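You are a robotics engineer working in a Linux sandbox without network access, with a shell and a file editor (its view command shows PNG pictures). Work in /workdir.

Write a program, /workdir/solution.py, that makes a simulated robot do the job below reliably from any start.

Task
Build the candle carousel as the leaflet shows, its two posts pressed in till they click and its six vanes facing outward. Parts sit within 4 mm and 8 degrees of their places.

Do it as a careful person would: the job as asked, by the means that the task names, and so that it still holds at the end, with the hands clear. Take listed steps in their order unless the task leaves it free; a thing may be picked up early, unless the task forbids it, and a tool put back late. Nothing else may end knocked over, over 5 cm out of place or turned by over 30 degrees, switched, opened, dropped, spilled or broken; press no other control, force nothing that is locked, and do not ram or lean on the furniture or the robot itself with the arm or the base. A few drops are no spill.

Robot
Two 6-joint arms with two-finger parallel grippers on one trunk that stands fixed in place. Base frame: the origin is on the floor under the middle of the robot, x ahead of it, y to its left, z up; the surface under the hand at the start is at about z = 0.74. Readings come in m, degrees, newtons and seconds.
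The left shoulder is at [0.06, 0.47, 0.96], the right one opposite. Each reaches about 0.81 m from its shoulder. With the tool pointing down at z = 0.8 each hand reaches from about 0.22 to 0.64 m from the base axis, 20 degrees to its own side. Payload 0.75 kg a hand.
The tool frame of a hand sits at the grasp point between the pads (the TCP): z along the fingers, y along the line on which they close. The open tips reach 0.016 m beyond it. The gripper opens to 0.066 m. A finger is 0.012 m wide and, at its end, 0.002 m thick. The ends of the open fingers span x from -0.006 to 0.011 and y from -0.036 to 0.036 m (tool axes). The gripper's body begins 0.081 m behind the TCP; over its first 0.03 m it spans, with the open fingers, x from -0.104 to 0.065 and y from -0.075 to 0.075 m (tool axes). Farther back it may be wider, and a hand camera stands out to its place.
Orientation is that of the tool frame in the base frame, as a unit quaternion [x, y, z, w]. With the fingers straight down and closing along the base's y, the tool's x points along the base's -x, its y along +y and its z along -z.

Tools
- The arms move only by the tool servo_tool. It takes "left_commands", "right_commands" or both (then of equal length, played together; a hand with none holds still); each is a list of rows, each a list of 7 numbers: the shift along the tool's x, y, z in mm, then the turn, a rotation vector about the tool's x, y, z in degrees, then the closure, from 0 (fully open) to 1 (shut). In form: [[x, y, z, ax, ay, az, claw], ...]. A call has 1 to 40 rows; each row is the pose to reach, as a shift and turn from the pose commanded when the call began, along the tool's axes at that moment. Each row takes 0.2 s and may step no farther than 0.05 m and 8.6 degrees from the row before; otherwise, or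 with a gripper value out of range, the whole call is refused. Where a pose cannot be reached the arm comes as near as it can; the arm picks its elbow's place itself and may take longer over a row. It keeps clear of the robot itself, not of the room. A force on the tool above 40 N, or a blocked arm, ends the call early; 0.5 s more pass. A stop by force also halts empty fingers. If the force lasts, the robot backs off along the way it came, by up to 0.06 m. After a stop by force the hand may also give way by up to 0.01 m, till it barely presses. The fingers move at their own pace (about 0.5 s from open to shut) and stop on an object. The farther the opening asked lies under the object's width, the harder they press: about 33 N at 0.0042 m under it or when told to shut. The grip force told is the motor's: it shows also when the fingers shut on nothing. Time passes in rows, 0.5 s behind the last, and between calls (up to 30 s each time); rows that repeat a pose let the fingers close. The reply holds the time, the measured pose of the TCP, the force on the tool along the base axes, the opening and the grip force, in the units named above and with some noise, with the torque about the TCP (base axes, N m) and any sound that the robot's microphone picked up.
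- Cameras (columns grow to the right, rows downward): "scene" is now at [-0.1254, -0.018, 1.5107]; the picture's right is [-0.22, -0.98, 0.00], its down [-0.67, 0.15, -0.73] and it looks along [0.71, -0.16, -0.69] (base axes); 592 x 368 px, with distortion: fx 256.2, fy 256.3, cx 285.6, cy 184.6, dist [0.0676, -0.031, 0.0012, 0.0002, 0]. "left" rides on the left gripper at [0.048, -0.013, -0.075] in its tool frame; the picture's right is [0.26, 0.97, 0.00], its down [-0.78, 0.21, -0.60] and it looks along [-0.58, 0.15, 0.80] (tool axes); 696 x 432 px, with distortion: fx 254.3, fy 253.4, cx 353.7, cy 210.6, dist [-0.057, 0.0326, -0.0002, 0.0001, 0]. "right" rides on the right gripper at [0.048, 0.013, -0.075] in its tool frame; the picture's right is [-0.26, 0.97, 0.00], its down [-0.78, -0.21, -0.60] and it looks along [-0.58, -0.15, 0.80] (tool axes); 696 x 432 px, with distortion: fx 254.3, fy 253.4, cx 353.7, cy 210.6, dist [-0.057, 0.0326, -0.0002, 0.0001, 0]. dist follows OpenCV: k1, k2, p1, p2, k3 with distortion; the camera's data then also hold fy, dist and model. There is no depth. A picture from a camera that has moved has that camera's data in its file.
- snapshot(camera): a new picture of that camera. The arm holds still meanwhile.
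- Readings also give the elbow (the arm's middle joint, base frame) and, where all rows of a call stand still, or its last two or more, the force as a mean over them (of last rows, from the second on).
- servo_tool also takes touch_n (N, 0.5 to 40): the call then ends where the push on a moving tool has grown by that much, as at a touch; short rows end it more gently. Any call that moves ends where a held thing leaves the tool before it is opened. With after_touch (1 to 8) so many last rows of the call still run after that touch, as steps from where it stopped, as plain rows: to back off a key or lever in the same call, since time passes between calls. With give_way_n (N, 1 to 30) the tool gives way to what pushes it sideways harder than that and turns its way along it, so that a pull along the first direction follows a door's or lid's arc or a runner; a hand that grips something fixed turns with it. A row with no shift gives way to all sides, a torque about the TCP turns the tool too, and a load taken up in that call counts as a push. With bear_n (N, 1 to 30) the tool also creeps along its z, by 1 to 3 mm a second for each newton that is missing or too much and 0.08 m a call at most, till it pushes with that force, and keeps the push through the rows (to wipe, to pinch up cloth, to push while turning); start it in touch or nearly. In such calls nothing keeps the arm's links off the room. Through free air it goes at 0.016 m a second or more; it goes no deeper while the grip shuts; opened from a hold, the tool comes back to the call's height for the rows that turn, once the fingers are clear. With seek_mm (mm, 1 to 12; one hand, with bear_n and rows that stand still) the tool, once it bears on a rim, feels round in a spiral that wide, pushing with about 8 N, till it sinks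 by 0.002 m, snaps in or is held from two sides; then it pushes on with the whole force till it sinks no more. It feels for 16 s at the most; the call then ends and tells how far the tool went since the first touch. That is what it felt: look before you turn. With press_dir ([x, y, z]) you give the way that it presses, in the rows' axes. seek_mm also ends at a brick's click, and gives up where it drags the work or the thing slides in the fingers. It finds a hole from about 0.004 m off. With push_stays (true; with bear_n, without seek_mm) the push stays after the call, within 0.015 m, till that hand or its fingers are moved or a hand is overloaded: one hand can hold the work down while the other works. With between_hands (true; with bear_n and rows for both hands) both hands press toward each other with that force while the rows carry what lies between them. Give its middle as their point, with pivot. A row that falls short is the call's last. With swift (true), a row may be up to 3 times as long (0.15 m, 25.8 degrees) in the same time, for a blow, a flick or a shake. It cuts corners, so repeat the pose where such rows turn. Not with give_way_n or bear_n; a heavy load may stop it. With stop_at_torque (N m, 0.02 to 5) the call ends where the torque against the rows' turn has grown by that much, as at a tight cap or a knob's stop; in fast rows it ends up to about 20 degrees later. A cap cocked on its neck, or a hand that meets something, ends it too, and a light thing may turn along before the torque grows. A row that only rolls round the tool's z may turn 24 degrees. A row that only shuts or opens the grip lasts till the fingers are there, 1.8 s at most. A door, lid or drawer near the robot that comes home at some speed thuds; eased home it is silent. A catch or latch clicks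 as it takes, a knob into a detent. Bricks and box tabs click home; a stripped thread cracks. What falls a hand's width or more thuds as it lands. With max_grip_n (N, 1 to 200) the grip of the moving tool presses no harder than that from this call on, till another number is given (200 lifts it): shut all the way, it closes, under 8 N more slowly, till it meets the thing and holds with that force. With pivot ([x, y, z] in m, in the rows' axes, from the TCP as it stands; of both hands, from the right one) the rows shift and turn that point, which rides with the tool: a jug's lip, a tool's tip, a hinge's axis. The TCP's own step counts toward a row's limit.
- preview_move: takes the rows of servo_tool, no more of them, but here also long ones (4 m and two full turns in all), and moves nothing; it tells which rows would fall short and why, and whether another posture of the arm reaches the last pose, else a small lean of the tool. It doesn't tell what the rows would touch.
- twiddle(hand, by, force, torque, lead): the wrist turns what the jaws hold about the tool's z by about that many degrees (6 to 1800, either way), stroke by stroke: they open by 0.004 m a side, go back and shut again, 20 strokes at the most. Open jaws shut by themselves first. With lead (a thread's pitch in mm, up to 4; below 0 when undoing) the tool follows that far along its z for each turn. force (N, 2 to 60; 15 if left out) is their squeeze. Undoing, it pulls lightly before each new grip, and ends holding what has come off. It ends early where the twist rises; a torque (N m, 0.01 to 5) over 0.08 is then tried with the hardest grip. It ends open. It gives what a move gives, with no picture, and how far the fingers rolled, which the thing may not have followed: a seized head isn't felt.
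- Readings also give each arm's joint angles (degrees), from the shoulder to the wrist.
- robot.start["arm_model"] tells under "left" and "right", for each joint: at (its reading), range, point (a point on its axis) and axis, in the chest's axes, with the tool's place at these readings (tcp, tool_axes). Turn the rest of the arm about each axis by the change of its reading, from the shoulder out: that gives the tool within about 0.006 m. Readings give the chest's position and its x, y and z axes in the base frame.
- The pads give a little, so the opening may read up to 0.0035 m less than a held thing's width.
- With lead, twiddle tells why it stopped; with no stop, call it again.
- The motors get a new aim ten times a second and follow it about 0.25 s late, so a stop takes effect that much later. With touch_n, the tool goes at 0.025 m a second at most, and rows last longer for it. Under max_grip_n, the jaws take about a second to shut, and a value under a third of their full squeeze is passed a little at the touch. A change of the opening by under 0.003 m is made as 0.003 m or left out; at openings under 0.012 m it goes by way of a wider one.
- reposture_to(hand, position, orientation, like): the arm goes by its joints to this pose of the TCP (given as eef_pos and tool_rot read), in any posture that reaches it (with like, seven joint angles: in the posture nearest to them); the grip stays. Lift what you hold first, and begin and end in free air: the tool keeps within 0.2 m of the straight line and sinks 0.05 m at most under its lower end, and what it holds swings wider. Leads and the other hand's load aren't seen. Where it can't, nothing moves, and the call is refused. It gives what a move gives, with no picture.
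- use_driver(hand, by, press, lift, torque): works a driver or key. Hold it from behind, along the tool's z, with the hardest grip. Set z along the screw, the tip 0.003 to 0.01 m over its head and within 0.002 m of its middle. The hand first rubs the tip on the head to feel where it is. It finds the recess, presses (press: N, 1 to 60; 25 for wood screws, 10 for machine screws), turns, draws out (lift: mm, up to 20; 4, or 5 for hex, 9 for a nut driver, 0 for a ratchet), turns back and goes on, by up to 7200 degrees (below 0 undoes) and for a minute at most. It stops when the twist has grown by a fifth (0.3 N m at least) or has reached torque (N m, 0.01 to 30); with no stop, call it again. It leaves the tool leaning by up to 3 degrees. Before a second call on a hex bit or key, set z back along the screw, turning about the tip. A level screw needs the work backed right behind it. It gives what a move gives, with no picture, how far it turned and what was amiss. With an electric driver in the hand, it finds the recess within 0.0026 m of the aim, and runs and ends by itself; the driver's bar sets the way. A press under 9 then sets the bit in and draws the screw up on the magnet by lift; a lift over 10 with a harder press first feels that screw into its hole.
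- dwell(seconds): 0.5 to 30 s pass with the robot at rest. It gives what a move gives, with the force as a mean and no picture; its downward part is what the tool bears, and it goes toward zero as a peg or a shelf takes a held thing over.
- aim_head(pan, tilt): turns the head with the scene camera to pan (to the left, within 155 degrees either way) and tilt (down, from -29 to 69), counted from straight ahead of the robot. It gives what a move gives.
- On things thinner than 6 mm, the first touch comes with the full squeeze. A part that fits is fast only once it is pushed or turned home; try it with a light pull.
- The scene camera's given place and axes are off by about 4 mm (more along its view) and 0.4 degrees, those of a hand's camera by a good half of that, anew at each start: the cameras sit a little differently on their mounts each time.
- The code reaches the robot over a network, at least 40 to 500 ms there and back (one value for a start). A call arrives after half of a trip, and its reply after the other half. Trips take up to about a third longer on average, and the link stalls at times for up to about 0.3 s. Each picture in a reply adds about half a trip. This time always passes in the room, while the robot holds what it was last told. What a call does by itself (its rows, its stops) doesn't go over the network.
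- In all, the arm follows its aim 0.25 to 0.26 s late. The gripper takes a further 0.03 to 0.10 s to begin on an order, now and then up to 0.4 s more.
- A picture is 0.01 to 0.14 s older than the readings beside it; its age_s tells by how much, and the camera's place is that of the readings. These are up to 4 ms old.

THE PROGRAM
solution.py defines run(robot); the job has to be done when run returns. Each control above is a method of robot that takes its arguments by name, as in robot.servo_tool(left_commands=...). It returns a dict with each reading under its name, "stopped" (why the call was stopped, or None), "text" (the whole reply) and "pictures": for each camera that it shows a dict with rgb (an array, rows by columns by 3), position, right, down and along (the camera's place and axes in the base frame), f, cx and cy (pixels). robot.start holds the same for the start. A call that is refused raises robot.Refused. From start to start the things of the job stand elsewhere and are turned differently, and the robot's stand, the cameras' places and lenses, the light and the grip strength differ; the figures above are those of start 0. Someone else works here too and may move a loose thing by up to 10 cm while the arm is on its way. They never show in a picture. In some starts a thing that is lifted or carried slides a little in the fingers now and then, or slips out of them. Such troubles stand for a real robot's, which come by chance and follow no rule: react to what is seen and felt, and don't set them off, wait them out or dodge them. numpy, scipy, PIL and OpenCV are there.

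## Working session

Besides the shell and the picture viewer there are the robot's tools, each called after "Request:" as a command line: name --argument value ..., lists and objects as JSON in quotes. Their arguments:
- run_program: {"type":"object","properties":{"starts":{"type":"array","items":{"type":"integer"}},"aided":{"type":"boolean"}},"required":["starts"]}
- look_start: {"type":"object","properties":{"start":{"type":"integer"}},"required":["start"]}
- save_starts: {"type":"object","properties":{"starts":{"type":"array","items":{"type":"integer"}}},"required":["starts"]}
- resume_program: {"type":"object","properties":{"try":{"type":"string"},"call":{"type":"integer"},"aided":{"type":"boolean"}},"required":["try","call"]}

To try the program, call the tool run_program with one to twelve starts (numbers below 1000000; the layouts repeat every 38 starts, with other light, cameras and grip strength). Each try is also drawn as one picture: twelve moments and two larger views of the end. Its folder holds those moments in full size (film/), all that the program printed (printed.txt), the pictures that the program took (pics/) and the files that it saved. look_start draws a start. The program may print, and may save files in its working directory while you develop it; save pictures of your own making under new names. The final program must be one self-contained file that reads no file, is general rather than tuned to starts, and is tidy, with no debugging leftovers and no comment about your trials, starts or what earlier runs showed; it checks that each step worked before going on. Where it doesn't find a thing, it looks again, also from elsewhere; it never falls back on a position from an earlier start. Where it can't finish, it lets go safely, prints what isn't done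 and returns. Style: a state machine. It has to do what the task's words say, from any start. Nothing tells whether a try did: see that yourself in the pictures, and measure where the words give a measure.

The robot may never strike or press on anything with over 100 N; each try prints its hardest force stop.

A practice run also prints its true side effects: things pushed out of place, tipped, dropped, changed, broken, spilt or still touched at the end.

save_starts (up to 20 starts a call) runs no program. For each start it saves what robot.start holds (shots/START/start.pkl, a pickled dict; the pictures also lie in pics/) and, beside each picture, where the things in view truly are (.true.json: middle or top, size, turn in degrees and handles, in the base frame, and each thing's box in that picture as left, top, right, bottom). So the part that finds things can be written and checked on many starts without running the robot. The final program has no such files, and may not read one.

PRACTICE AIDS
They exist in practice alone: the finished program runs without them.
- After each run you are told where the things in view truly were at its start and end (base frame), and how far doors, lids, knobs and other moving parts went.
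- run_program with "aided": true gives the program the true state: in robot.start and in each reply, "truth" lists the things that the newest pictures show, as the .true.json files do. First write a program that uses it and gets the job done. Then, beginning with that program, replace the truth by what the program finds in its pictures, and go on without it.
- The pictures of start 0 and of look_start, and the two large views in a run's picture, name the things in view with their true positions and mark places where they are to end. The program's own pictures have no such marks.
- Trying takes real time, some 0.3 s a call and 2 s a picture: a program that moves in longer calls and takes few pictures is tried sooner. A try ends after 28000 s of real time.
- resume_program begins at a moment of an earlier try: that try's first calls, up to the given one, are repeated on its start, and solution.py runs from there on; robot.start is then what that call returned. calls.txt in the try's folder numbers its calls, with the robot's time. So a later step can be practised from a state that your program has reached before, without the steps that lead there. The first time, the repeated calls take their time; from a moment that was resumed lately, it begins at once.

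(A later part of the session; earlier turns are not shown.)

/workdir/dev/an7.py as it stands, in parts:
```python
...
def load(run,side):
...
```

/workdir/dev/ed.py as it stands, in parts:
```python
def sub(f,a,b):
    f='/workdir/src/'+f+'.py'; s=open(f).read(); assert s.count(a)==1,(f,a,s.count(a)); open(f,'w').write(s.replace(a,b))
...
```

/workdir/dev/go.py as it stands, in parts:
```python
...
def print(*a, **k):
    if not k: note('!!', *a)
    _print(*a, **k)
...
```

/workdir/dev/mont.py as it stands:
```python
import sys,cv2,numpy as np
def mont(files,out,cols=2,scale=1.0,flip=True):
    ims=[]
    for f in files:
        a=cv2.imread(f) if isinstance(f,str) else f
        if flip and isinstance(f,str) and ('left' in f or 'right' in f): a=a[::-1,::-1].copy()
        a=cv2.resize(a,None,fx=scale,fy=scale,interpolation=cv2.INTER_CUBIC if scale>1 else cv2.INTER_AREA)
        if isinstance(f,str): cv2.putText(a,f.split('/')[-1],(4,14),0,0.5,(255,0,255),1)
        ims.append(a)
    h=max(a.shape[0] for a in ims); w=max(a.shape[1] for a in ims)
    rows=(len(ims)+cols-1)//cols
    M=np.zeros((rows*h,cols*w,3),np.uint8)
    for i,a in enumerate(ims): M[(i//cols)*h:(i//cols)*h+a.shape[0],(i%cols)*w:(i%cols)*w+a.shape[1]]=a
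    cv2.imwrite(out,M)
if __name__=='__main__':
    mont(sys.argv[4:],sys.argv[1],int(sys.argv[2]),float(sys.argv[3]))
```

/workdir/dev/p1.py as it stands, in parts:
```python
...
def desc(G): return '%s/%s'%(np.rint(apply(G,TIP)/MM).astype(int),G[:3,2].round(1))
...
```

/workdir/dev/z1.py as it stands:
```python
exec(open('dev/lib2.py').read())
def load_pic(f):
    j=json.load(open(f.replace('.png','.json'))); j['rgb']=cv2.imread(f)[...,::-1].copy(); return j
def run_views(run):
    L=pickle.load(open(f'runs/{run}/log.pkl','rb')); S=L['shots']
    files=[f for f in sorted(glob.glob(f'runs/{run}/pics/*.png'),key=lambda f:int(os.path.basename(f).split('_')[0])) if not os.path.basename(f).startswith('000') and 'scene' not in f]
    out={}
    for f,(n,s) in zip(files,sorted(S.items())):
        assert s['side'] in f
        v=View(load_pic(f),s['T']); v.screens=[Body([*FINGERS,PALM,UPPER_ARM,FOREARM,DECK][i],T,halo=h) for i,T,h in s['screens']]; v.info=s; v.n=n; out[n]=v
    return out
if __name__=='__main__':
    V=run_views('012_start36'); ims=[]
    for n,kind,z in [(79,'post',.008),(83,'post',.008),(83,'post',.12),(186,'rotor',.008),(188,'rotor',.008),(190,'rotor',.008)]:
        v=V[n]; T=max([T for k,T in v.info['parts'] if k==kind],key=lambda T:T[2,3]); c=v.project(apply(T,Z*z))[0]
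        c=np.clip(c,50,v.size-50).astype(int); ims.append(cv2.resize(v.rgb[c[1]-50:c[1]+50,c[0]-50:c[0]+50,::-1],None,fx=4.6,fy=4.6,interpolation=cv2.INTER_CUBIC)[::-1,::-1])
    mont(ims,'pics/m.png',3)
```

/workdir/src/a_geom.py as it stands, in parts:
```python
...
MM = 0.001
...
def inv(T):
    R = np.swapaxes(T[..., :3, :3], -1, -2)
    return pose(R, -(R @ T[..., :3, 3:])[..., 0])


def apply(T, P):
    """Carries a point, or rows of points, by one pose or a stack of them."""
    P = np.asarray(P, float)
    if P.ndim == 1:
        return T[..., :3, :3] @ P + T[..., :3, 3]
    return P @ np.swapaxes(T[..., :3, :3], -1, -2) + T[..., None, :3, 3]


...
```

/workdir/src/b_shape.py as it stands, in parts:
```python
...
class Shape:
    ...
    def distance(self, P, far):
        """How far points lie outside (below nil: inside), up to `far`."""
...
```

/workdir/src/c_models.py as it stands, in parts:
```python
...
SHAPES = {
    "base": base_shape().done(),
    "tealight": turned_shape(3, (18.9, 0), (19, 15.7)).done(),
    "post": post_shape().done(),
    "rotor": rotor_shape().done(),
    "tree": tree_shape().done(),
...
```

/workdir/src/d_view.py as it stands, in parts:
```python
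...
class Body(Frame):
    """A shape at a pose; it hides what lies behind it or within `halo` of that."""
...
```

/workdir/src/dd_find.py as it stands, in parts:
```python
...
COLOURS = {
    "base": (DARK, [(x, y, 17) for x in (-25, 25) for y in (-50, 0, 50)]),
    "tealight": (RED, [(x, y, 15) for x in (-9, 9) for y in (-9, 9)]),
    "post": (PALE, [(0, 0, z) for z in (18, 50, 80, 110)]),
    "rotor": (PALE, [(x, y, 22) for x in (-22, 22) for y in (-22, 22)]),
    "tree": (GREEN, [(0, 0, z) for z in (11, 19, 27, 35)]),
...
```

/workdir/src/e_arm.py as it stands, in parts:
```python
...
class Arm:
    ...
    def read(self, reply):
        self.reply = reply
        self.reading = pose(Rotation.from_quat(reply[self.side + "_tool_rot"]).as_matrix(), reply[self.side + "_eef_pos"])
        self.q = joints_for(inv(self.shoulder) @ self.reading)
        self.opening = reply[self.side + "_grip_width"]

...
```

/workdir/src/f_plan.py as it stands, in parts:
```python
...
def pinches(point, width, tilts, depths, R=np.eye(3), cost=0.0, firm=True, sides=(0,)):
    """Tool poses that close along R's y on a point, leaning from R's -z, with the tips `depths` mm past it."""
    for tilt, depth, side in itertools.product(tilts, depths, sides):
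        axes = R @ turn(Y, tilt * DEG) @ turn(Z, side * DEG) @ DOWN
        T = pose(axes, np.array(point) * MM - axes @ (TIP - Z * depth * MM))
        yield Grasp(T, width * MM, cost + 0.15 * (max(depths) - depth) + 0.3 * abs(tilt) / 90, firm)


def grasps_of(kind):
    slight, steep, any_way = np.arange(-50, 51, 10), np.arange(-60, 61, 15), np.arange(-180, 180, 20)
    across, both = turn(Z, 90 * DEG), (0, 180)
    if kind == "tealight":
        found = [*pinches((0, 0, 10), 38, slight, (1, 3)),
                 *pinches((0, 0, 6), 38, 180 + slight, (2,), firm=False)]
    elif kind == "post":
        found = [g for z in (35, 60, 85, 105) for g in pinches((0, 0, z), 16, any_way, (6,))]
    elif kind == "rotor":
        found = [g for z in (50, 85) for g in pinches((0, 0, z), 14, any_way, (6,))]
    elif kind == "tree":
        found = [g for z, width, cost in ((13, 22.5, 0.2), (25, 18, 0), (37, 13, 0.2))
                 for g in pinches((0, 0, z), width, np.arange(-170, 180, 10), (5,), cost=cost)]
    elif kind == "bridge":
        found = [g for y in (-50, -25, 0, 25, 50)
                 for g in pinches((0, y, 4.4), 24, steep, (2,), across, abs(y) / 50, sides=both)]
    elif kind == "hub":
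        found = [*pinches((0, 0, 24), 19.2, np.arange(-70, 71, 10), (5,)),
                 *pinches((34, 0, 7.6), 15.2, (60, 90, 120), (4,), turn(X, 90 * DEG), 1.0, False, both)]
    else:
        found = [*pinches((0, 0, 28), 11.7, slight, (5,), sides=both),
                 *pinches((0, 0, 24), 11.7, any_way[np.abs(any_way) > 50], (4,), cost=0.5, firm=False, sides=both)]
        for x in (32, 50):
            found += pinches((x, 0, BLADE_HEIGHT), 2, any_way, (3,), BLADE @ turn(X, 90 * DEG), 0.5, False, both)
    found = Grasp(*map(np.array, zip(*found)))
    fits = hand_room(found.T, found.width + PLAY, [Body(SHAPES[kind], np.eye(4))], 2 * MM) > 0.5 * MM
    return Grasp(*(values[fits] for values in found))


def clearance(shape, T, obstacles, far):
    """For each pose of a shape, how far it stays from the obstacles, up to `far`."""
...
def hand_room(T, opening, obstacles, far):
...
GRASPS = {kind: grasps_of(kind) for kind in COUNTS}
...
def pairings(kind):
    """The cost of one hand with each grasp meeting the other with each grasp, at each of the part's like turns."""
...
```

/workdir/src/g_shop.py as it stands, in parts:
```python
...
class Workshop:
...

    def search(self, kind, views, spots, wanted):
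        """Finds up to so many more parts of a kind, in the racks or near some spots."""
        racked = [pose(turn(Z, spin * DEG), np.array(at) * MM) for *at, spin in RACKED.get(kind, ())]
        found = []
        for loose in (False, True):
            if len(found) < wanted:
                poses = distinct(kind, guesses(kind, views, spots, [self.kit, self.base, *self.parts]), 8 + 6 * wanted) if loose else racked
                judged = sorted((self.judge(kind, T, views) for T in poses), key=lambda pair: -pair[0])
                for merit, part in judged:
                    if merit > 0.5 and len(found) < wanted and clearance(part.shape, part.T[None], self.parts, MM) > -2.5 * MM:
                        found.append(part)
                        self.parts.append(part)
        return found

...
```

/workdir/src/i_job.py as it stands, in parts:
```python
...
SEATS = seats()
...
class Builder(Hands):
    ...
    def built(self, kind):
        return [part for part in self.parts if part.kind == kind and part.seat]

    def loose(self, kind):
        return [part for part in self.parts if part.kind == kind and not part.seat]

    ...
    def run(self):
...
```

```bash
cd /workdir; cat src/i_job.py; cat dev/spy.py dev/go.py dev/cfg.py dev/p1.py dev/p3.py dev/ed.py dev/lp.py dev/build.py
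```

```text
# ----------------------------------------------------------------------------- the job

# A place in the carousel: the kind of part, what it rides on, its pose there and how deep it goes in.
Seat = collections.namedtuple("Seat", "number kind parent T depth")
Goal = collections.namedtuple("Goal", "T cost obstacles spin")


def seats():
    """The carousel's places, in the leaflet's order."""
    places = [("tealight", "base", (*at, 12), 0, 5) for at in RECESSES]
    places += [("post", "base", (*at, 5.3), 0, 11.7) for at in POST_HOLES[::-1]]
    places += [("rotor", "base", (0, 0, 3), 90, 14)]
    places += [("tree", "rotor", (*at, DISC_TOP - 6.2), 0, 6.2) for at in TREE_HOLES]
    places += [("bridge", "base", (0, 0, 123), 0, 10.8), ("hub", "base", (0, 0, 143), 90, 19)]
    places += [("vane", "hub", turn(Z, spin * DEG) @ (VANE_RING, 0, HUB_TOP - 15.1), spin, 15.1) for spin in range(0, 360, 60)]
    return [Seat(n, kind, parent, pose(turn(Z, spin * DEG), np.array(at) * MM), depth * MM)
            for n, (kind, parent, at, spin, depth) in enumerate(places)]


SEATS = seats()


def askew(kind, T):
    """How far the rotor or the hub is turned from the way the leaflet shows it."""
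    return wrapped(yaw_of(T) - 90 * DEG, PERIODS[kind])


class Builder(Hands):
    """The state machine: each state is a method that gives the next one."""

    def __init__(self, robot):
        super().__init__(robot)
        self.last_seen = {}
        self.kind = None  # of the leaflet's step at hand
        self.state = "look_round"

    def built(self, kind):
        return [part for part in self.parts if part.kind == kind and part.seat]

    def loose(self, kind):
        return [part for part in self.parts if part.kind == kind and not part.seat]

    def open_seats(self, kind):
        taken = [part.seat.number for part in self.built(kind)]
        return [seat for seat in SEATS if seat.kind == kind and seat.number not in taken]

    def parent_of(self, seat):
        return self.base if seat.parent == "base" else self.built(seat.parent)[0]

    def home(self, seat):
        return self.parent_of(seat).T @ seat.T

    def holder(self):
        return next((arm for arm in self.arms if arm.held), None)

    def goals(self, part, may_turn):
        """The poses in which a part could be built in next, some of them only after a turn of what it rides on."""
        vacant, like = self.open_seats(part.kind), SYMMETRY[part.kind]
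        parent, found = self.parent_of(vacant[0]), []
        for seat in vacant:
            for spin in np.arange(-150, 181, 30) * DEG if may_turn and parent.kind in PERIODS else [0.0]:
                if spin and abs(spin) > PERIODS[parent.kind] / 2 + 31 * DEG and len(vacant) > 1:
                    continue
                T, obstacles = self.home(seat) @ like, self.things(part)
                cost = 1.5 * (np.abs(askew(part.kind, T)) > 10 * DEG) if part.kind in PERIODS else np.zeros(len(T))
                if spin:
                    turned, members = about(parent.T[:3, 3], turn(parent.T[:3, 2], spin)), [parent, *self.riders(parent)]
                    obstacles = self.things(part, *members) + [Body(body.shape, turned @ body.T) for body in members]
                    T, cost = turned @ T, cost + 2 + abs(spin) + 0.5 * (abs(askew(parent.kind, turned @ parent.T)) > 0.2)
                found.append((seat, Goal(T, cost, obstacles, spin)))
        return found

    def endings(self, arm, grasps, goals, short=0.0):
        """The cost of each grasp (rows) for each pose of each goal (columns)."""
        return np.hstack([reaching(arm, shifted(goal.T, short * Z), grasps, Z * (seat.depth + 0.02), goal.obstacles) + goal.cost
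                          for seat, goal in goals])

    def prospects(self, kind, goals):
        """For each arm and grasp, the least cost of getting the part built in, and the goal where it then goes."""
        grasps, pairs = GRASPS[kind], pairings(kind)[0].min(2)
        firm = Grasp(*(values[grasps.firm] for values in grasps))
        cost, where = np.full((2, len(grasps.T)), np.inf), np.zeros((2, len(grasps.T)), int)
        for a, arm in enumerate(self.arms):
            endings = self.whim(self.endings(arm, firm, goals))
            cost[a, grasps.firm], where[a, grasps.firm] = endings.min(1), endings.argmin(1) // len(SYMMETRY[kind])
        cost += grasps.cost
        for _ in range(3):
            passed = HANDOVER + grasps.cost[:, None] + pairs + cost[::-1, None]
            better = passed.min(2) < cost
            where = np.where(better, np.take_along_axis(where[::-1], passed.argmin(2), 1), where)
            cost = np.minimum(cost, passed.min(2))
        return cost, where

    # ------------------------------------------------------------------------- the states

    def look_round(self):
        for arm in self.arms:
            arm.follow([arm.rest])
        for pan, tilt in ((0, 52), (-10, 46), (10, 56)):
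            self.robot.aim_head(pan=pan, tilt=tilt)
            if self.find_kit():
                return "take_stock"
        raise Trouble("the mat with the base is not in sight")

    def take_stock(self):
        """Looks over the whole bench for the parts that are not known."""
        views, spots = [], grid((0.24, 0.04), (0.42, 0.04), (0, 1))
        spots = spots[LEAFLET.distance(spots + Z * 0.015, 0.01) > 0]
        for arm in self.arms:
            self.park(arm.other)
            arm.grip(FULL_OPENING)
            self.tour(arm, spots[spots[:, 1] * SHOULDERS[arm.side][1] > -0.01] + Z * 0.015, (0.22, 0.27), 9, views)
        for kind in sorted(COUNTS, key=lambda kind: kind not in ("post", "tree", "bridge")):
            self.search(kind, views, spots, COUNTS[kind] - sum(part.kind == kind for part in self.parts))
        note([(p.kind, np.rint(p.T[:3, 3] / MM).tolist()) for p in self.parts])
        self.unknown, self.kit.shape = [], BENCH
        return "choose"

    def seek(self):
        """Looks for a missing part round where it was last seen, and else all over the bench."""
        near = self.last_seen.pop(self.kind, None)
        if near is None:
            self.setbacks += 1
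            return "take_stock"
        views, spots = [], near * [1, 1, 0] + grid((0.12, 0.04), (0.12, 0.04), (0, 1))
        for arm in sorted(self.arms, key=lambda arm: norm(arm.stand[:3, 3] - near)):
            self.park(arm.other)
            arm.grip(FULL_OPENING)
            self.tour(arm, spots + Z * 0.015, (0.18, 0.24), 4, views)
            if self.search(self.kind, views, spots, 1):
                break
        return "choose"

    def choose(self):
        """Finds the first of the leaflet's steps that is not done."""
        for self.kind in COUNTS:
            if any(not post.clicked for post in self.built(self.kind) if self.kind == "post"):
                return "click"
            if self.open_seats(self.kind):
                return "deliver" if self.holder() else "fetch" if self.loose(self.kind) else "seek"
        return "align"

    def fetch(self):
        """Picks up the part that is easiest to build in, or first turns what it is to ride on."""
        grasps, spins, options = GRASPS[self.kind], SYMMETRY[self.kind], []
        goals = self.goals(self.loose(self.kind)[0], may_turn=True)
        later, where = self.prospects(self.kind, goals)
        for part, (a, arm) in itertools.product(self.loose(self.kind), enumerate(self.arms)):
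            cost = reaching(arm, part.T @ spins, grasps, RISE, self.things(part))
            cost = self.whim(cost + np.minimum(later[a], 40 + grasps.cost)[:, None])
            i, k = np.unravel_index(np.argmin(cost), cost.shape)
            options.append((cost[i, k], arm, part, spins[k] @ grasps.T[i], grasps.width[i], goals[where[a, i]]))
        cost, arm, part, G, width, (seat, goal) = min(options, key=lambda option: option[0])
        note("fetch", self.kind, arm.side, np.array([o[0] for o in options]), part.T[:3, 3] / MM, apply(G, TIP) / MM, G[:3, 2], (part.T @ G)[:3, 2])
        if not np.isfinite(cost):
            raise Trouble(f"no hand reaches a {self.kind}")
        if goal.spin and cost < 40:
            self.revolve(self.parent_of(seat), goal.spin)
            return "fetch"
        self.pick(arm, part, G, width)
        return "deliver"

    def deliver(self):
        """Builds the held part in, or else passes it to the other hand, or else puts it down."""
        arm = self.holder()
        part, grasps = arm.held, GRASPS[arm.held.kind]
        goals, held = self.goals(part, may_turn=False), one_grasp(inv(part.grasp), part.width)
        direct = self.whim(self.endings(arm, held, goals, 2 * MM)[0]) + (np.inf if part.width < 0.005 else 0)
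        others = pairings(part.kind)[1][None] @ grasps.T[:, None]
        passed = np.full(others.shape[:2], np.inf)
        if direct.min() > HANDOVER and part.kind != "tealight":
            later = self.prospects(part.kind, goals)[0][self.arms.index(arm.other)]
            passed = self.whim(HANDOVER + later[:, None] + meeting(held.T[0], part.width, others, grasps.width[:, None]))
        note("deliver", direct.min(), passed.min())
        if min(direct.min(), passed.min()) > 25:
            self.lay_down(arm)
            return "choose"
        if passed.min() < direct.min():
            i, k = np.unravel_index(np.argmin(passed), passed.shape)
            self.hand_over(arm, others[i, k], grasps.width[i])
            return "deliver"
        n, k = divmod(np.argmin(direct), len(SYMMETRY[part.kind]))
        self.target = goals[n][0], SYMMETRY[part.kind][k]
        return "build_in"

    def build_in(self):
        """Brings the held part over its place, threads it in, lets go and sees that it sits."""
        arm, (seat, spin) = self.holder(), self.target
        part, parent = arm.held, self.parent_of(seat)
        watched = [parent] if parent.kind in PERIODS else self.built("rotor")

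        def home():
            return self.home(seat) @ spin

        def mouth():
            return home() @ pose(p=Z * seat.depth)

        def pin():
            return pose(home()[:3, :3], apply(watched[0].T, Z * watched[0].shape.high[2]))

        def pegs():
            a, b = (apply(post.T, Z * post.shape.high[2]) for post in self.built("post"))
            return pose(turn(Z, wrapped(np.arctan2(*(a - b)[1::-1]) - yaw_of(home()) - 90 * DEG, np.pi)) @ home()[:3, :3], (a + b) / 2)

        first = pin if part.kind in ("bridge", "hub") else mouth
        self.park(arm.other)
        self.travel(arm, arm.solve(first() @ pose(p=Z * 0.025) @ inv(part.grasp)))
        arm.line(first() @ pose(p=Z * 0.012) @ inv(part.grasp))
        arm.relax()
        self.carry()
        eyes = [arm]
        if part.kind != "tealight":
            marks = apply(first(), np.vstack([TURNS[::4, :3, 0] * 0.005 + Z * height for height in (0.001, 0.009)]))
            eyes = self.watch(arm, marks, hand_bodies(home() @ inv(part.grasp), arm.opening + PLAY))
        self.measure(arm, eyes, watched)
        note("  above", eyes[-1].side, *self.slid)
        self.enter(arm, eyes, watched, first)
        if part.kind == "bridge":
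            watched = self.built("post")
            arm.line(pegs() @ pose(p=Z * 0.008) @ inv(part.grasp), speed=0.1)
            arm.relax()
            self.measure(arm, eyes, watched)
            self.enter(arm, eyes, watched, pegs)
        clicks = arm.clicks
        self.push_home(arm, eyes, watched, home, (3 if part.kind == "post" else 1.3) * MM)
        part.clicked = arm.clicks > clicks
        self.let_go(arm, part.width, part)
        self.confirm(part, [self.shoot(eye) for eye in eyes], watched)
        off = gap(inv(home()) @ part.T, np.eye(4))
        note("  seated", off / U)
        if norm(off[:2]) > 4.5 * MM or off[2] > (7 if part.kind == "post" else 2.5) * MM or norm(off[3:5]) > 7 * DEG:
            raise Trouble(f"a {part.kind} does not sit in its place")
        part.seat, part.parent, part.local = seat, parent, inv(parent.T) @ part.T
        self.setbacks = 0
        return "choose"

    def click(self):
        post = next(post for post in self.built("post") if not post.clicked)
        self.press(post)
        if not post.clicked:
            raise Trouble("a post did not click")
        self.setbacks = 0
        return "choose"

    def align(self):
        return None

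    def mend(self):
        """Gets the hands clear after a trouble, and sees whether a held part is still there."""
        for arm in self.arms:
            arm.relax()
        for arm in sorted(self.arms, key=lambda arm: arm.held is not None):
            if not arm.held and arm.claw == 1 and arm.other.held and norm((arm.tool() - arm.other.tool())[:3, 3]) < 0.12:
                arm.grip(arm.opening + PLAY)
            if np.abs(arm.q - arm.rest).max() > 10 * DEG:
                self.retreat(arm)
            if arm.held:
                self.check_hold(arm)
            elif arm.claw == 1 and arm.opening > 1.5 * MM:
                self.shed(arm)
        return "choose"

    def run(self):
        while self.state:
            try:
                self.state = getattr(self, self.state)()
            except Trouble as trouble:
                print(f"{self.state}: {trouble}")
                self.setbacks += 1
                self.state = "mend" if self.setbacks < 8 else None
            checkpoint(self)
import pickle, time, os, traceback, copy
np.set_printoptions(precision=2, suppress=True, linewidth=200)
U = np.array([MM] * 3 + [DEG] * 3)
class Spy:
    """dev: logs every call"""
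    def __init__(s, robot):
        s.r, s.start, s.n, s.log, s.Refused, s.t, s.truth = robot, robot.start, 0, [], robot.Refused, 0, robot.start.get('truth')
    def __getattr__(s, name):
        if name.startswith('__'): raise AttributeError(name)
        def call(**kw):
            out = getattr(s.r, name)(**kw); s.n += 1; s.t = out.get('time_s', s.t)
            if out.get('truth'): s.truth = out['truth']
            s.log.append((s.n, name, kw, {k: v for k, v in out.items() if k not in ('pictures',)}))
            extra = [l for l in out['text'].split('\n') if l and l.split(':')[0].replace('left_', '').replace('right_', '') not in
                     ('time_s', 'eef_pos', 'tool_rot', 'contact_force', 'wrist_torque', 'grip_width', 'grasp_force', 'joint angles', 'elbow', 'mean force', 'chest position', 'chest axes', 'head pan, tilt') and 'allow a turn' not in l and not l.startswith('stops so far')]
            if extra and name != 'snapshot': note(f'   [{s.n}] {name}:', ' | '.join(extra)[:400])
            return out
        return call
def overlay(v, bodies, others=(), s=2, crop=None, flip=True):
    im = cv2.resize(v.rgb[..., ::-1], None, fx=s, fy=s, interpolation=cv2.INTER_CUBIC)
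    for b in bodies:
        _, P, t, w = v.edges_of(b, (*bodies, *others))
        for (u, vv), ww in zip((v.project(P)[0] + .5) * s - .5, w): cv2.circle(im, (int(u * 16), int(vv * 16)), 16 if s > 1.5 else 10, (255, 0, 255) if ww > .5 else (255, 100, 0), -1, cv2.LINE_AA, 4)
    if crop is not None:
        c, r = crop; c = np.clip(np.array(c), r, v.size - r); im = im[int((c[1] - r) * s):int((c[1] + r) * s), int((c[0] - r) * s):int((c[0] + r) * s)]
    return im[::-1, ::-1].copy() if flip else im
SHOTS = {}
_shoot = Workshop.shoot
def shoot(self, arm):
    v = _shoot(self, arm); v.n = self.robot.n
    SHOTS[v.n] = dict(side=arm.side, T=v.T.copy(), q=arm.q.copy(), tool=arm.tool(), opening=arm.opening, parts=[(p.kind, p.T.copy()) for p in self.parts],
                      screens=[([*FINGERS, PALM, UPPER_ARM, FOREARM, DECK].index(b.shape), b.T.copy(), b.halo) for b in v.screens])
    return v
Workshop.shoot = shoot
def named():
    out = {id(v): k for k, v in globals().items() if isinstance(v, (Shape, type)) and not k.startswith('_')}
    out.update({id(v): f'SHAPES[{k!r}]' for k, v in SHAPES.items()}); out.update({id(v): f'FINGERS[{k}]' for k, v in enumerate(FINGERS)})
    return out
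def dump(shop):
    names = named()
    class Pk(pickle.Pickler):
        def persistent_id(s, o):
            if o is shop.robot: return 'ROBOT'
            if isinstance(o, View): return 'None'
            if isinstance(o, dict) and 'pictures' in o: return repr({k: v for k, v in o.items() if k not in ('pictures', 'truth')}).replace('array', 'np.array')
            return names.get(id(o))
    with open(f'state_{shop.robot.n:04d}.pkl', 'wb') as f: Pk(f).dump(shop)
def restore(robot, run, n):
    class Up(pickle.Unpickler):
        def persistent_load(s, name): return robot if name == 'ROBOT' else eval(name, globals())
    robot.n = n
    return Up(open(f'/workdir/runs/{run}/state_{n:04d}.pkl', 'rb')).load()
def finish(robot):
    pickle.dump(dict(calls=robot.log, shots=SHOTS), open('log.pkl', 'wb'))
def note(*a):
    with open('notes.txt', 'a') as f: print(*[f'{x:.3f}' if isinstance(x, float) else x for x in a], file=f)
_print = print
def print(*a, **k):
    if not k: note('!!', *a)
    _print(*a, **k)
def checkpoint(shop):
    dump(shop); note(f'== {shop.state} n={shop.robot.n} t={shop.robot.t} cpu={time.process_time():.0f}')
    if STOP(shop): shop.state = None
def run(robot):
    try:
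        robot = Spy(robot); shop = restore(robot, *FROM) if FROM else Builder(robot)
        if FROM: PREP(shop)
        shop.run()
    except Exception: traceback.print_exc(file=__import__('sys').stdout)
    finish(robot); note('peak MB', __import__('resource').getrusage(0).ru_maxrss // 1024)
FROM = ('023_start3', 566)
STOP = lambda shop: shop.state == 'choose' and shop.built('hub') or shop.setbacks > 3
def PREP(shop):
    for p in shop.parts:
        if p.seat: p.seat = SEATS[p.seat.number]
exec(open('dev/lib2.py').read())
def note(*a): pass
class Fake:
    start=pickle.load(open('shots/3/start.pkl','rb'))
def staged(by,upto,bx=.48,spin=0):
    """a builder with all seats before `upto` filled and the racked parts at home"""
    s=Builder(Fake()); s.deck.T=inv(pose(p=(bx,by,MAT_HEIGHT))); s.unknown=[]; s.kit.shape=BENCH
    for a in s.arms: a.stand=s.deck.T@a.shoulder; a.q=a.rest
    for seat in SEATS[:upto]:
        p=Part(seat.kind,s.home(seat)@pose(turn(Z,spin*(seat.kind in PERIODS)))); p.seat,p.parent,p.clicked=seat,s.parent_of(seat),True; p.local=inv(p.parent.T)@p.T; s.parts.append(p)
    for kind in ('post','tree','bridge','rotor'):
        for *at,_ in RACKED[kind][:COUNTS[kind]-len(s.built(kind))]: s.parts.append(Part(kind,pose(p=np.array(at)*MM)))
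    if not s.built('hub'): s.parts.append(Part('hub',pose(p=(.015,.175,0))))
    return s
def desc(G): return '%s/%s'%(np.rint(apply(G,TIP)/MM).astype(int),G[:3,2].round(1))
def chain(s,kind,part,verbose=True):
    grasps,spins=GRASPS[kind],SYMMETRY[kind]; goals=s.goals(part,True); later,where=s.prospects(kind,goals); best=(np.inf,)
    for a,arm in enumerate(s.arms):
        c=reaching(arm,part.T@spins,grasps,RISE,s.things(part)); t=c+later[a][:,None]; i,k=np.unravel_index(np.argmin(t),t.shape)
        if t[i,k]<best[0]: best=(t[i,k],a,i,c[i,k])
    if len(best)==1: return 'none'
    tot,a,i,c=best; out='%.1f pick %s %.1f %s'%(tot,'LR'[a],c,desc(grasps.T[i])); pairs=pairings(kind)[0].min(2); spin=goals[where[a,i]][1].spin
    for _ in range(3):
        p=HANDOVER+grasps.cost[i]+pairs[i]+later[1-a]
        if p.min()<=later[a,i]+1e-9: j=np.argmin(p); out+=' >%.1f %s'%(pairs[i,j],desc(grasps.T[j])); a,i=1-a,j
    return out+' end %.1f spin %d'%(later[a,i],spin/DEG)
if __name__=='__main__':
  for kind,upto in eval(sys.argv[1]):
    for by in (-.158,-.108,-.058,-.008,.042):
        s=staged(by,upto); t=time.time(); print(kind,upto,by,chain(s,kind,s.loose(kind)[-1]),'%.0fs'%(time.time()-t))
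__name__='p'; exec(open('dev/p1.py').read())
vane=[Body(SHAPES['vane'],np.eye(4))]
yy,zz=np.meshgrid(np.linspace(-5.5,5.5,12),np.linspace(15.5,34.5,20)); face=np.c_[0*yy.ravel(),yy.ravel(),zz.ravel()]*MM
for tilt in range(-80,81,10):
  for side in (0,180):
    R=turn(Z,90*DEG)@turn(Y,tilt*DEG)@turn(Z,side*DEG)@DOWN
    tips=grid((0,1),(6,.5),(7,.5))*MM+Z*.031; T=pose(R,tips-R@TIP)
    room=np.minimum(*[hand_room(T,w,vane,3*MM) for w in (.0145,.0115+PLAY)])
    loc=apply(inv(T),face)/MM; d=16-loc[...,2]; area=((d>0)&(d<12)&(loc[...,0]>-3.5-d*.44)&(loc[...,0]<7.5+d*.19)).sum(1)
    k=np.argmax(area*(room>1.2*MM)); print(tilt,side,R[:,2].round(2),'tip',tips[k]/MM,'area',area[k],'room %.1f'%(room[k]/MM))
def sub(f,a,b):
    f='/workdir/src/'+f+'.py'; s=open(f).read(); assert s.count(a)==1,(f,a,s.count(a)); open(f,'w').write(s.replace(a,b))
def between(f,a,b,new):
    f='/workdir/src/'+f+'.py'; s=open(f).read(); assert s.count(a)==1,(f,a,s.count(a)); i=s.index(a); j=s.index(b,i) if b else len(s); open(f,'w').write(s[:i]+new+s[j:])
"""lp.py RUN N1 N2 ... [-c cols] [-s scale]: the program's pictures at those call numbers, turned upright"""
import sys,glob,os,pickle,cv2,numpy as np
sys.path.insert(0,'/workdir/dev'); from mont import mont
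a=sys.argv[1:]; opt=lambda k,d:(lambda i:(float(a[i+1]),a.__delitem__(slice(i,i+2)))[0])(a.index(k)) if k in a else d
cols=int(opt('-c',2)); sc=opt('-s',.9); run=a[0]
ns=[n for n,name,kw,o in pickle.load(open(f'runs/{run}/log.pkl','rb'))['calls'] if name=='snapshot']
files=[f for f in sorted(glob.glob(f'runs/{run}/pics/*.png'),key=lambda f:int(os.path.basename(f).split('_')[0]))][-len(ns):]
if len(a)==1: print([(n,os.path.basename(f).split('_')[1][0]) for n,f in zip(ns,files)]); sys.exit()
ims=[]
for n in map(int,a[1:]):
    k=int(np.argmin(np.abs(np.array(ns)-n))); im=cv2.resize(cv2.imread(files[k])[::-1,::-1],None,fx=sc,fy=sc,interpolation=cv2.INTER_AREA); cv2.putText(im,f'{ns[k]} {os.path.basename(files[k])}',(3,14),0,.5,(255,0,255)); ims.append(im)
mont(ims,'pics/m.png',cols)
import sys,glob
s=''.join(open(f).read().rstrip('\n')+'\n\n\n' for f in sorted(glob.glob('/workdir/src/[a-z]*_*.py'))).rstrip('\n')+'\n'
for a in sys.argv[1:]: s+='\n\n'+open(f'/workdir/dev/{a}.py').read()
open('/workdir/solution.py','w').write(s); compile(s,'s','exec'); print(len(s.splitlines()),'lines')
```

```bash
cd /workdir; cat runs/024_start3/notes.txt | cut -c1-170 | grep 'at 0\|closed\|holds\|==' | head -60; ls runs; cat dev/lib2.py dev/c5.py dev/c1.py
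```

```text
  at 0 [-3.25  0.37 -0.26]
  at 0 [-1.12 -0.89 -0.89]
  closed 0.012 [ 0.84 -0.05  3.16 -0.3  -0.56 -0.18]
  holds 0.66 0.012 [ 4.33 -0.7  37.93] [ 0.73 -0.18 -0.66]
== deliver n=582 t=843.9 cpu=16
== build_in n=582 t=843.9 cpu=16
== mend n=606 t=878.6 cpu=22
== choose n=610 t=885.1 cpu=22
== fetch n=610 t=885.1 cpu=22
  at 0 [ 2.03 -1.43 -0.69]
  closed 0.012 [-1.76 -1.74 -0.04  1.23 -3.04 -0.35]
  holds 0.69 0.012 [-0.06  0.12 32.98] [ 0.18  0.29 -0.94]
== deliver n=621 t=904.6 cpu=25
== build_in n=621 t=904.6 cpu=25
== choose n=645 t=932.4 cpu=29
== fetch n=645 t=932.4 cpu=29
  at 0 [ 0.37 -1.92 -2.38]
  at 0 [-0.86  0.41  1.05]
  closed 0.023 [ 0.05  1.15 -0.92  0.3   0.3  -0.08]
  holds 0.85 0.023 [-0.45  0.55  1.39] [-0.01  0.   -1.  ]
== deliver n=661 t=957.0 cpu=31
== build_in n=661 t=957.0 cpu=31
== choose n=709 t=1011.0 cpu=37
== fetch n=709 t=1011.0 cpu=37
  at 0 [-2.    0.63 -2.3 ]
  at 0 [-0.4  -0.3  -0.73]
  closed 0.019 [-0.91  0.07  1.17 -0.38 -0.29 -0.49]
  holds 0.58 0.019 [ 1.67 -0.39 20.03] [ 0.51 -0.14 -0.85]
== deliver n=725 t=1035.5 cpu=40
== build_in n=725 t=1035.5 cpu=40
== mend n=765 t=1086.9 cpu=49
== choose n=769 t=1093.4 cpu=49
== fetch n=769 t=1093.4 cpu=49
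  at 0 [ 0.09 -0.17 -0.21]
  closed 0.019 [ 0.29  0.07  0.07 -0.47  0.03  0.86]
  holds 0.63 0.019 [ 0.54  0.5  19.35] [ 0.12  0.12 -0.99]
== deliver n=780 t=1109.4 cpu=50
== build_in n=780 t=1109.4 cpu=50
== mend n=820 t=1153.9 cpu=57
== choose n=824 t=1160.4 cpu=57
== fetch n=824 t=1160.4 cpu=57
  at 0 [-0.3  -0.64  0.91]
  closed 0.019 [ 0.22 -0.33 -0.42 -0.05 -0.9   0.26]
  holds 0.56 0.019 [ 0.53 -0.21 18.4 ] [ 0. -0. -1.]
== deliver n=835 t=1176.0 cpu=58
== build_in n=835 t=1176.0 cpu=58
== mend n=867 t=1211.1 cpu=65
== choose n=871 t=1217.6 cpu=65
== fetch n=871 t=1217.6 cpu=65
  at 0 [ 1.42 -1.29  0.7 ]
  closed 0.019 [-0.72 -0.88 -1.33 -0.09 -0.26 -0.02]
  holds 0.57 0.019 [ 1.07  0.82 18.35] [ 0.25  0.24 -0.94]
== deliver n=882 t=1233.5 cpu=66
== build_in n=882 t=1233.5 cpu=66
== mend n=914 t=1269.7 cpu=71
002_start1
004_start0
005_start0
006_start0
006_start5
007_start2
007_start4
007_start6
008_start4
009_start4
010_start11
010_start26
010_start36
011_start36
012_start33
012_start36
013_start36
014_start36
015_start36
016_start11
016_start36
017_start0
017_start1
017_start10
017_start13
017_start14
017_start16
017_start3
017_start30
017_start32
017_start9
018_start11
018_start36
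019_start0
019_start3
020_start0
020_start3
021_start3
022_start3
023_start3
024_start3
import sys,pickle,json,time,os,glob
sys.path.insert(0,'/workdir/dev')
for f in sorted(glob.glob('/workdir/src/[a-y]*_*.py')): exec(compile(open(f).read(),f,'exec'))
from mont import mont
np.set_printoptions(precision=2,suppress=True,linewidth=200)
U=np.array([MM]*3+[DEG]*3)
def overlay(v,bodies,others=(),s=2,crop=None,flip=True):
    im=cv2.resize(v.rgb[...,::-1],None,fx=s,fy=s,interpolation=cv2.INTER_CUBIC)
    for b in bodies:
        _,P,t,w=v.edges_of(b,(*bodies,*others))
        for (u,vv),ww in zip((v.project(P)[0]+.5)*s-.5,w): cv2.circle(im,(int(u*16),int(vv*16)),16 if s>1.5 else 10,(255,0,255) if ww>.5 else (255,100,0),-1,cv2.LINE_AA,4)
    if crop is not None:
        c,r=crop; c=np.clip(np.array(c),r,v.size-r); im=im[int((c[1]-r)*s):int((c[1]+r)*s),int((c[0]-r)*s):int((c[0]+r)*s)]
    return im[::-1,::-1].copy() if flip else im
exec(open('dev/c1.py').read())
for st in map(int,sys.argv[1:]):
    V=list(run_views(f'019_start{st}').values()); tr=truth(st); shop=dummy(); t0=time.time()
    spots=grid((.24,.04),(.42,.04),(0,1))
    for kind in ('post','tree','bridge','rotor','hub','tealight','vane'):
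        sp=spots[spots[:,1]<.13] if kind=='vane' else spots[spots[:,1]>.1] if kind in('rotor','hub') else spots
        F=shop.search(kind,V,sp,COUNTS[kind]); out=[]
        for p in F:
            C=apply(p.T,p.shape.corners); c=apply(p.T,p.shape.middle); t=min((t for t in tr if t['kind']==kind),key=lambda t:norm(t['c']-c))
            out.append(f"{p.merit:.2f}/{norm(t['c']-c)/MM:.0f}/{angle(p.T[:3,2],Z)/DEG-t['tilt']:.0f}/z{C[:,2].min()/MM:.0f}")
        print('  ',st,kind,f'{time.time()-t0:.0f}s',len(F),*out)
    pickle.dump([(p.kind,p.T) for p in shop.parts],open(f'dev/found{st}.pkl','wb'))
__name__='z'; exec(open('dev/z1.py').read())
NAME={'red tealight':'tealight','carousel rotor':'rotor','little tree':'tree','bridge bar':'bridge','vane hub':'hub','carousel vane':'vane','carousel post':'post'}
def truth(st):
    seen={}
    for c in ['scene','left','right']:
        for x in json.load(open(f'shots/{st}/pics/000_{c}.true.json'))['things']: seen[(x['name'],tuple(x['centre']))]=x
    T=list(seen.values()); by=[t for t in T if t['name']=='bridge bar'][0]['centre']; o=np.array([by[0]-.11,by[1]+.225,.749])
    return [dict(kind=NAME[t['name']],c=np.array(t['centre'])-o,tilt=t['tilt'],yaw=t['yaw'],z=np.array(t['foot_top_z'])-.749) for t in T]
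STARTS=(0,1,3,9,10,13,14,16,30,32)
def dummy():
    shop=Workshop.__new__(Workshop); shop.arms=[]; shop.kit,shop.room,shop.base=Body(KIT,np.eye(4)),Body(ROOM,np.eye(4)),Body(DECK,pose(p=(-.48,0,-.749))); shop.parts=[]; return shop
```

```bash
cd /workdir; cat > /tmp/e.py <<'EOF'
import sys; sys.path.insert(0,'/workdir/dev')
from ed import *
sub('g_shop','''                    if merit > 0.5 and len(found) < wanted and clearance(part.shape, part.T[None], self.parts, MM) > -2.5 * MM:
''','''                    if merit > 0.5 and len(found) < wanted and self.has_room(part):
''')
sub('g_shop','''    def search(self, kind''','''    def has_room(self, part):
        """Whether a part that seems to be found is neither one already known nor lies within one."""
        cores = apply(part.T, np.array(COLOURS[part.kind][1]) * MM)
        shared = (np.mean(other.shape.distance(apply(inv(other.T), cores), 0.01) < 1 * MM) for other in self.parts)
        return max(shared, default=0) < 0.5 and clearance(part.shape, part.T[None], self.parts, MM)[0] > -2.5 * MM

    def search(self, kind''')
sub('f_plan','''        for x in (32, 50):
''','''        for tilt, y, z in ((-70, 3, 35), (-60, 2.5, 34), (-50, 2, 32.5), (-40, 1, 31), (-30, 1, 30), (-20, 0, 30),
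                           (-10, -2.5, 29.5), (0, -4.5, 29.5), (15, -5.7, 30), (35, -5.7, 31.5), (55, -5, 34)):
            found += pinches((0, y, z), 11.7, (tilt,), (0,), across, 0.4 + abs(tilt + 30) / 60, sides=both)
        for R in (np.eye(3), across):
            found += pinches((0, 0, 7), 6.8, any_way[np.abs(any_way) > 70], (3,), R, 0.5, False, both)
        for x in (32, 50):
''')
EOF
python /tmp/e.py; cat > dev/p4.py <<'EOF'
__name__='p'; exec(open('dev/p1.py').read())
g=GRASPS['vane']; print(len(g.T), g.firm.sum())
vane=[Body(SHAPES['vane'],np.eye(4))]
yy,zz=np.meshgrid(np.linspace(-5.5,5.5,12),np.linspace(15.5,34.5,20)); face=np.c_[0*yy.ravel(),yy.ravel(),zz.ravel()]*MM
for T,w,c,f in zip(*g):
    if f and abs(T[0,1])>.9:
        loc=apply(inv(T),face)/MM; d=16-loc[...,2]; area=((d>0)&(d<12)&(loc[...,0]>-3.5-d*.44)&(loc[...,0]<7.5+d*.19)).sum()
        print(desc(T),T[:3,0].round(1),area,'%.1f'%(min(hand_room(T[None],x,vane,3*MM)[0] for x in(.0145,.0225))/MM),'%.1f'%c)
t=time.time(); pairings('vane'); print(time.time()-t)
EOF
OMP_NUM_THREADS=1 python dev/p4.py; cat dev/p2.py
```

```text
162 44
[ 0  3 35]/[ 0.   0.9 -0.3] [-0.  -0.3 -0.9] 37 1.6 1.3
[ 0  3 35]/[ 0.   0.9 -0.3] [0.  0.3 0.9] 42 1.6 1.3
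[ 0  3 34]/[ 0.   0.9 -0.5] [-0.  -0.5 -0.9] 37 1.7 1.1
[ 0  3 34]/[ 0.   0.9 -0.5] [0.  0.5 0.9] 41 1.7 1.1
[ 0  2 32]/[ 0.   0.8 -0.6] [-0.  -0.6 -0.8] 43 1.4 0.9
[ 0  2 32]/[ 0.   0.8 -0.6] [0.  0.6 0.8] 46 1.4 0.9
[ 0  1 31]/[ 0.   0.6 -0.8] [-0.  -0.8 -0.6] 51 1.5 0.7
[ 0  1 31]/[ 0.   0.6 -0.8] [0.  0.8 0.6] 52 1.5 0.7
[ 0  1 30]/[ 0.   0.5 -0.9] [-0.  -0.9 -0.5] 63 1.6 0.5
[ 0  1 30]/[ 0.   0.5 -0.9] [0.  0.9 0.5] 62 1.6 0.5
[ 0  0 30]/[ 0.   0.3 -0.9] [-0.  -0.9 -0.3] 56 1.5 0.6
[ 0  0 30]/[ 0.   0.3 -0.9] [0.  0.9 0.3] 57 1.5 0.6
[ 0 -2 30]/[ 0.   0.2 -1. ] [-0.  -1.  -0.2] 50 1.3 0.8
[ 0 -2 29]/[ 0.   0.2 -1. ] [0.  1.  0.2] 48 1.3 0.8
[ 0 -4 29]/[ 0.  0. -1.] [-0. -1.  0.] 48 1.3 0.9
[ 0 -4 29]/[ 0.  0. -1.] [0. 1. 0.] 45 1.3 0.9
[ 0 -6 30]/[-0.  -0.3 -1. ] [-0.  -1.   0.3] 48 1.2 1.2
[ 0 -6 30]/[-0.  -0.3 -1. ] [ 0.   1.  -0.3] 42 1.2 1.2
[ 0 -6 32]/[-0.  -0.6 -0.8] [-0.  -0.8  0.6] 56 1.3 1.6
[ 0 -6 32]/[-0.  -0.6 -0.8] [ 0.   0.8 -0.6] 46 1.3 1.6
[ 0 -5 34]/[-0.  -0.8 -0.6] [-0.  -0.6  0.8] 47 0.6 2.0
[ 0 -5 34]/[-0.  -0.8 -0.6] [ 0.   0.6 -0.8] 40 1.7 2.0
3.898965358734131
__name__='p'; exec(open('dev/p1.py').read())
def resting(rng,n):
    """vanes as they may lie on the flat mat"""
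    sh=SHAPES['vane']; hull=ConvexHull(sh.corners); com=np.array([.012,0,.0235]); out=[]
    for eq,simp in zip(hull.equations,hull.simplices):
        a,b,c=sh.corners[simp]; p=com-eq[:3]*(com@eq[:3]+eq[3]); w=np.linalg.lstsq(np.c_[b-a,c-a],p-a,rcond=None)[0]
        if w.min()>-.02 and w.sum()<1.02 and all(eq[:3]@o<.999 for o in out): out.append(eq[:3])
    return out
if len(sys.argv)>1:
    for nrm in resting(None,0): print(nrm.round(2),'tilt',np.degrees(np.arccos(-nrm[2])).round())
    for st in (0,3):
        for k,T in pickle.load(open(f'runs/020_start{st}/log.pkl','rb'))['shots'][max(n for n in pickle.load(open(f'runs/020_start{st}/log.pkl','rb'))['shots'] if n<60)]['parts']:
            if k=='vane': print(st,(T[:3,3]/MM).round(),'down in vane',-T[2,:3].round(2))
```

```bash
cd /workdir; cat > dev/cfg.py <<'EOF'
FROM = ('024_start3', 765)
STOP = lambda shop: len(shop.built('vane')) >= 3 or shop.setbacks > 4
def PREP(shop):
    for p in shop.parts:
        if p.seat: p.seat = SEATS[p.seat.number]
    hub = shop.loose('hub')[0]; hub.seat, hub.parent, hub.local = SEATS[10], shop.base, inv(shop.base.T) @ hub.T
    shop.parts = [p for p in shop.parts if p.kind != 'vane']; shop.setbacks = 0
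EOF
python dev/build.py spy go cfg
```

```text
2193 lines
```

Request:
resume_program --try "024_start3" --call 765

```text
start 3: the program ran to its end; ended at 1140 s after 28 calls; force stops 0; side effects: none; picture: runs/025_start3/film.png
truly, at the start (base frame, m): red tealight middle [0.326, -0.09, 0.757], turned 85.0 degrees; red tealight middle [0.323, 0.116, 0.757], turned -141.0 degrees; red tealight middle [0.42, 0.106, 0.757], turned -95.0 degrees; red tealight middle [0.321, -0.026, 0.757], turned -140.0 degrees; carousel rotor middle [0.472, 0.234, 0.814], turned -33.0 degrees; little tree middle [0.58, 0.057, 0.784], turned -90.0 degrees; little tree middle [0.58, 0.007, 0.784], turned -90.0 degrees; bridge bar middle [0.59, -0.383, 0.765], turned -90.0 degrees; vane hub middle [0.495, 0.017, 0.768], turned -90.0 degrees; carousel vane middle [0.392, -0.33, 0.761], turned 123.0 degrees; carousel vane middle [0.341, -0.222, 0.761], turned -128.0 degrees; carousel vane middle [0.322, -0.383, 0.764], turned -64.0 degrees; carousel vane middle [0.689, -0.439, 0.761], turned -71.0 degrees; carousel vane middle [0.332, -0.507, 0.755], turned 33.0 degrees; carousel vane middle [0.513, -0.462, 0.761], turned -143.0 degrees; carousel post middle [0.58, 0.162, 0.817], turned -90.0 degrees
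truly, at the end (base frame, m): red tealight middle [0.54, -0.199, 0.77], turned 53.0 degrees; red tealight middle [0.539, -0.119, 0.77], turned -168.0 degrees; red tealight middle [0.423, -0.202, 0.77], turned 101.0 degrees; red tealight middle [0.423, -0.12, 0.77], turned -160.0 degrees; carousel rotor middle [0.482, -0.161, 0.833], turned -13.0 degrees; little tree middle [0.51, -0.167, 0.798], turned 29.0 degrees; little tree middle [0.454, -0.154, 0.798], turned -117.0 degrees; bridge bar middle [0.482, -0.16, 0.876], turned -89.0 degrees; vane hub middle [0.482, -0.162, 0.911], turned -77.0 degrees; carousel vane middle [0.392, -0.33, 0.761], turned 123.0 degrees; carousel vane middle [0.341, -0.222, 0.761], turned -128.0 degrees; carousel vane middle [0.323, -0.383, 0.764], turned -64.0 degrees; carousel vane middle [0.689, -0.439, 0.761], turned -71.0 degrees; carousel vane middle [0.33, -0.508, 0.755], turned 30.0 degrees; carousel vane middle [0.513, -0.462, 0.761], turned -143.0 degrees; carousel post middle [0.482, -0.232, 0.819], turned -105.0 degrees
Traceback (most recent call last):
  File "solution.py", line 2182, in run
    shop.run()
    ~~~~~~~~^^
  File "solution.py", line 2105, in run
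    self.state = getattr(self, self.state)()
                 ~~~~~~~~~~~~~~~~~~~~~~~~~^^
  File "solution.py", line 1951, in take_stock
    self.tour(arm, spots[spots[:, 1] * SHOULDERS[arm.side][1] > -0.01] + Z * 0.015, (0.22, 0.27), 9, views)
    ~~~~~~~~~^^^^^^^^^^^^^^^^^^^^^^^^^^^^^^^^^^^^^^^^^^^^^^^^^^^^^^^^^^^^^^^^^^^^^^^^^^^^^^^^^^^^^^^^^^^^^^
  File "solution.py", line 1390, in tour
    blank = View(self.robot.start["pictures"][arm.side], arm.lens())
                 ~~~~~~~~~~~~~~~~~~~~~~~~~~~~^^^^^^^^^^
KeyError: 'right'
```

```bash
cd /workdir; python - <<'EOF'
s=open('dev/spy.py').read()
s=s.replace("    robot.n = n\n","    robot.n = n\n    robot.start = dict(robot.start, pictures=pickle.load(open(f'/workdir/shots/{int(run.split(\"start\")[1]) % 38}/start.pkl', 'rb'))['pictures'])\n")
open('dev/spy.py','w').write(s)
EOF
python dev/build.py spy go cfg
```

```text
2194 lines
```

Request:
resume_program --try "024_start3" --call 765

```text
start 3: the program ran to its end; ended at 1444 s after 205 calls; force stops 0; side effects: none; picture: runs/026_start3/film.png
truly, at the start (base frame, m): red tealight middle [0.326, -0.09, 0.757], turned 85.0 degrees; red tealight middle [0.323, 0.116, 0.757], turned -141.0 degrees; red tealight middle [0.42, 0.106, 0.757], turned -95.0 degrees; red tealight middle [0.321, -0.026, 0.757], turned -140.0 degrees; carousel rotor middle [0.472, 0.234, 0.814], turned -33.0 degrees; little tree middle [0.58, 0.057, 0.784], turned -90.0 degrees; little tree middle [0.58, 0.007, 0.784], turned -90.0 degrees; bridge bar middle [0.59, -0.383, 0.765], turned -90.0 degrees; vane hub middle [0.495, 0.017, 0.768], turned -90.0 degrees; carousel vane middle [0.392, -0.33, 0.761], turned 123.0 degrees; carousel vane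 middle [0.341, -0.222, 0.761], turned -128.0 degrees; carousel vane middle [0.322, -0.383, 0.764], turned -64.0 degrees; carousel vane middle [0.689, -0.439, 0.761], turned -71.0 degrees; carousel vane middle [0.332, -0.507, 0.755], turned 33.0 degrees; carousel vane middle [0.513, -0.462, 0.761], turned -143.0 degrees; carousel post middle [0.58, 0.162, 0.817], turned -90.0 degrees
truly, at the end (base frame, m): red tealight middle [0.54, -0.2, 0.77], turned 53.0 degrees; red tealight middle [0.539, -0.119, 0.77], turned -168.0 degrees; red tealight middle [0.423, -0.202, 0.77], turned 101.0 degrees; red tealight middle [0.423, -0.12, 0.77], turned -160.0 degrees; carousel rotor middle [0.481, -0.161, 0.833], turned -13.0 degrees; little tree middle [0.453, -0.154, 0.798], turned -116.0 degrees; bridge bar middle [0.482, -0.161, 0.876], turned -89.0 degrees; vane hub middle [0.481, -0.162, 0.911], turned -74.0 degrees; carousel vane middle [0.392, -0.33, 0.761], turned 123.0 degrees; carousel vane middle [0.419, -0.146, 0.909], turned 165.0 degrees; carousel vane middle [0.543, -0.178, 0.911], turned -14.0 degrees; carousel vane middle [0.689, -0.439, 0.761], turned -71.0 degrees; carousel vane middle [0.436, -0.208, 0.907], turned -134.0 degrees; carousel vane middle [0.513, -0.462, 0.761], turned -143.0 degrees; carousel post middle [0.482, -0.232, 0.819], turned -105.0 degrees; carousel post middle [0.481, -0.088, 0.819], turned -118.0 degrees
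```

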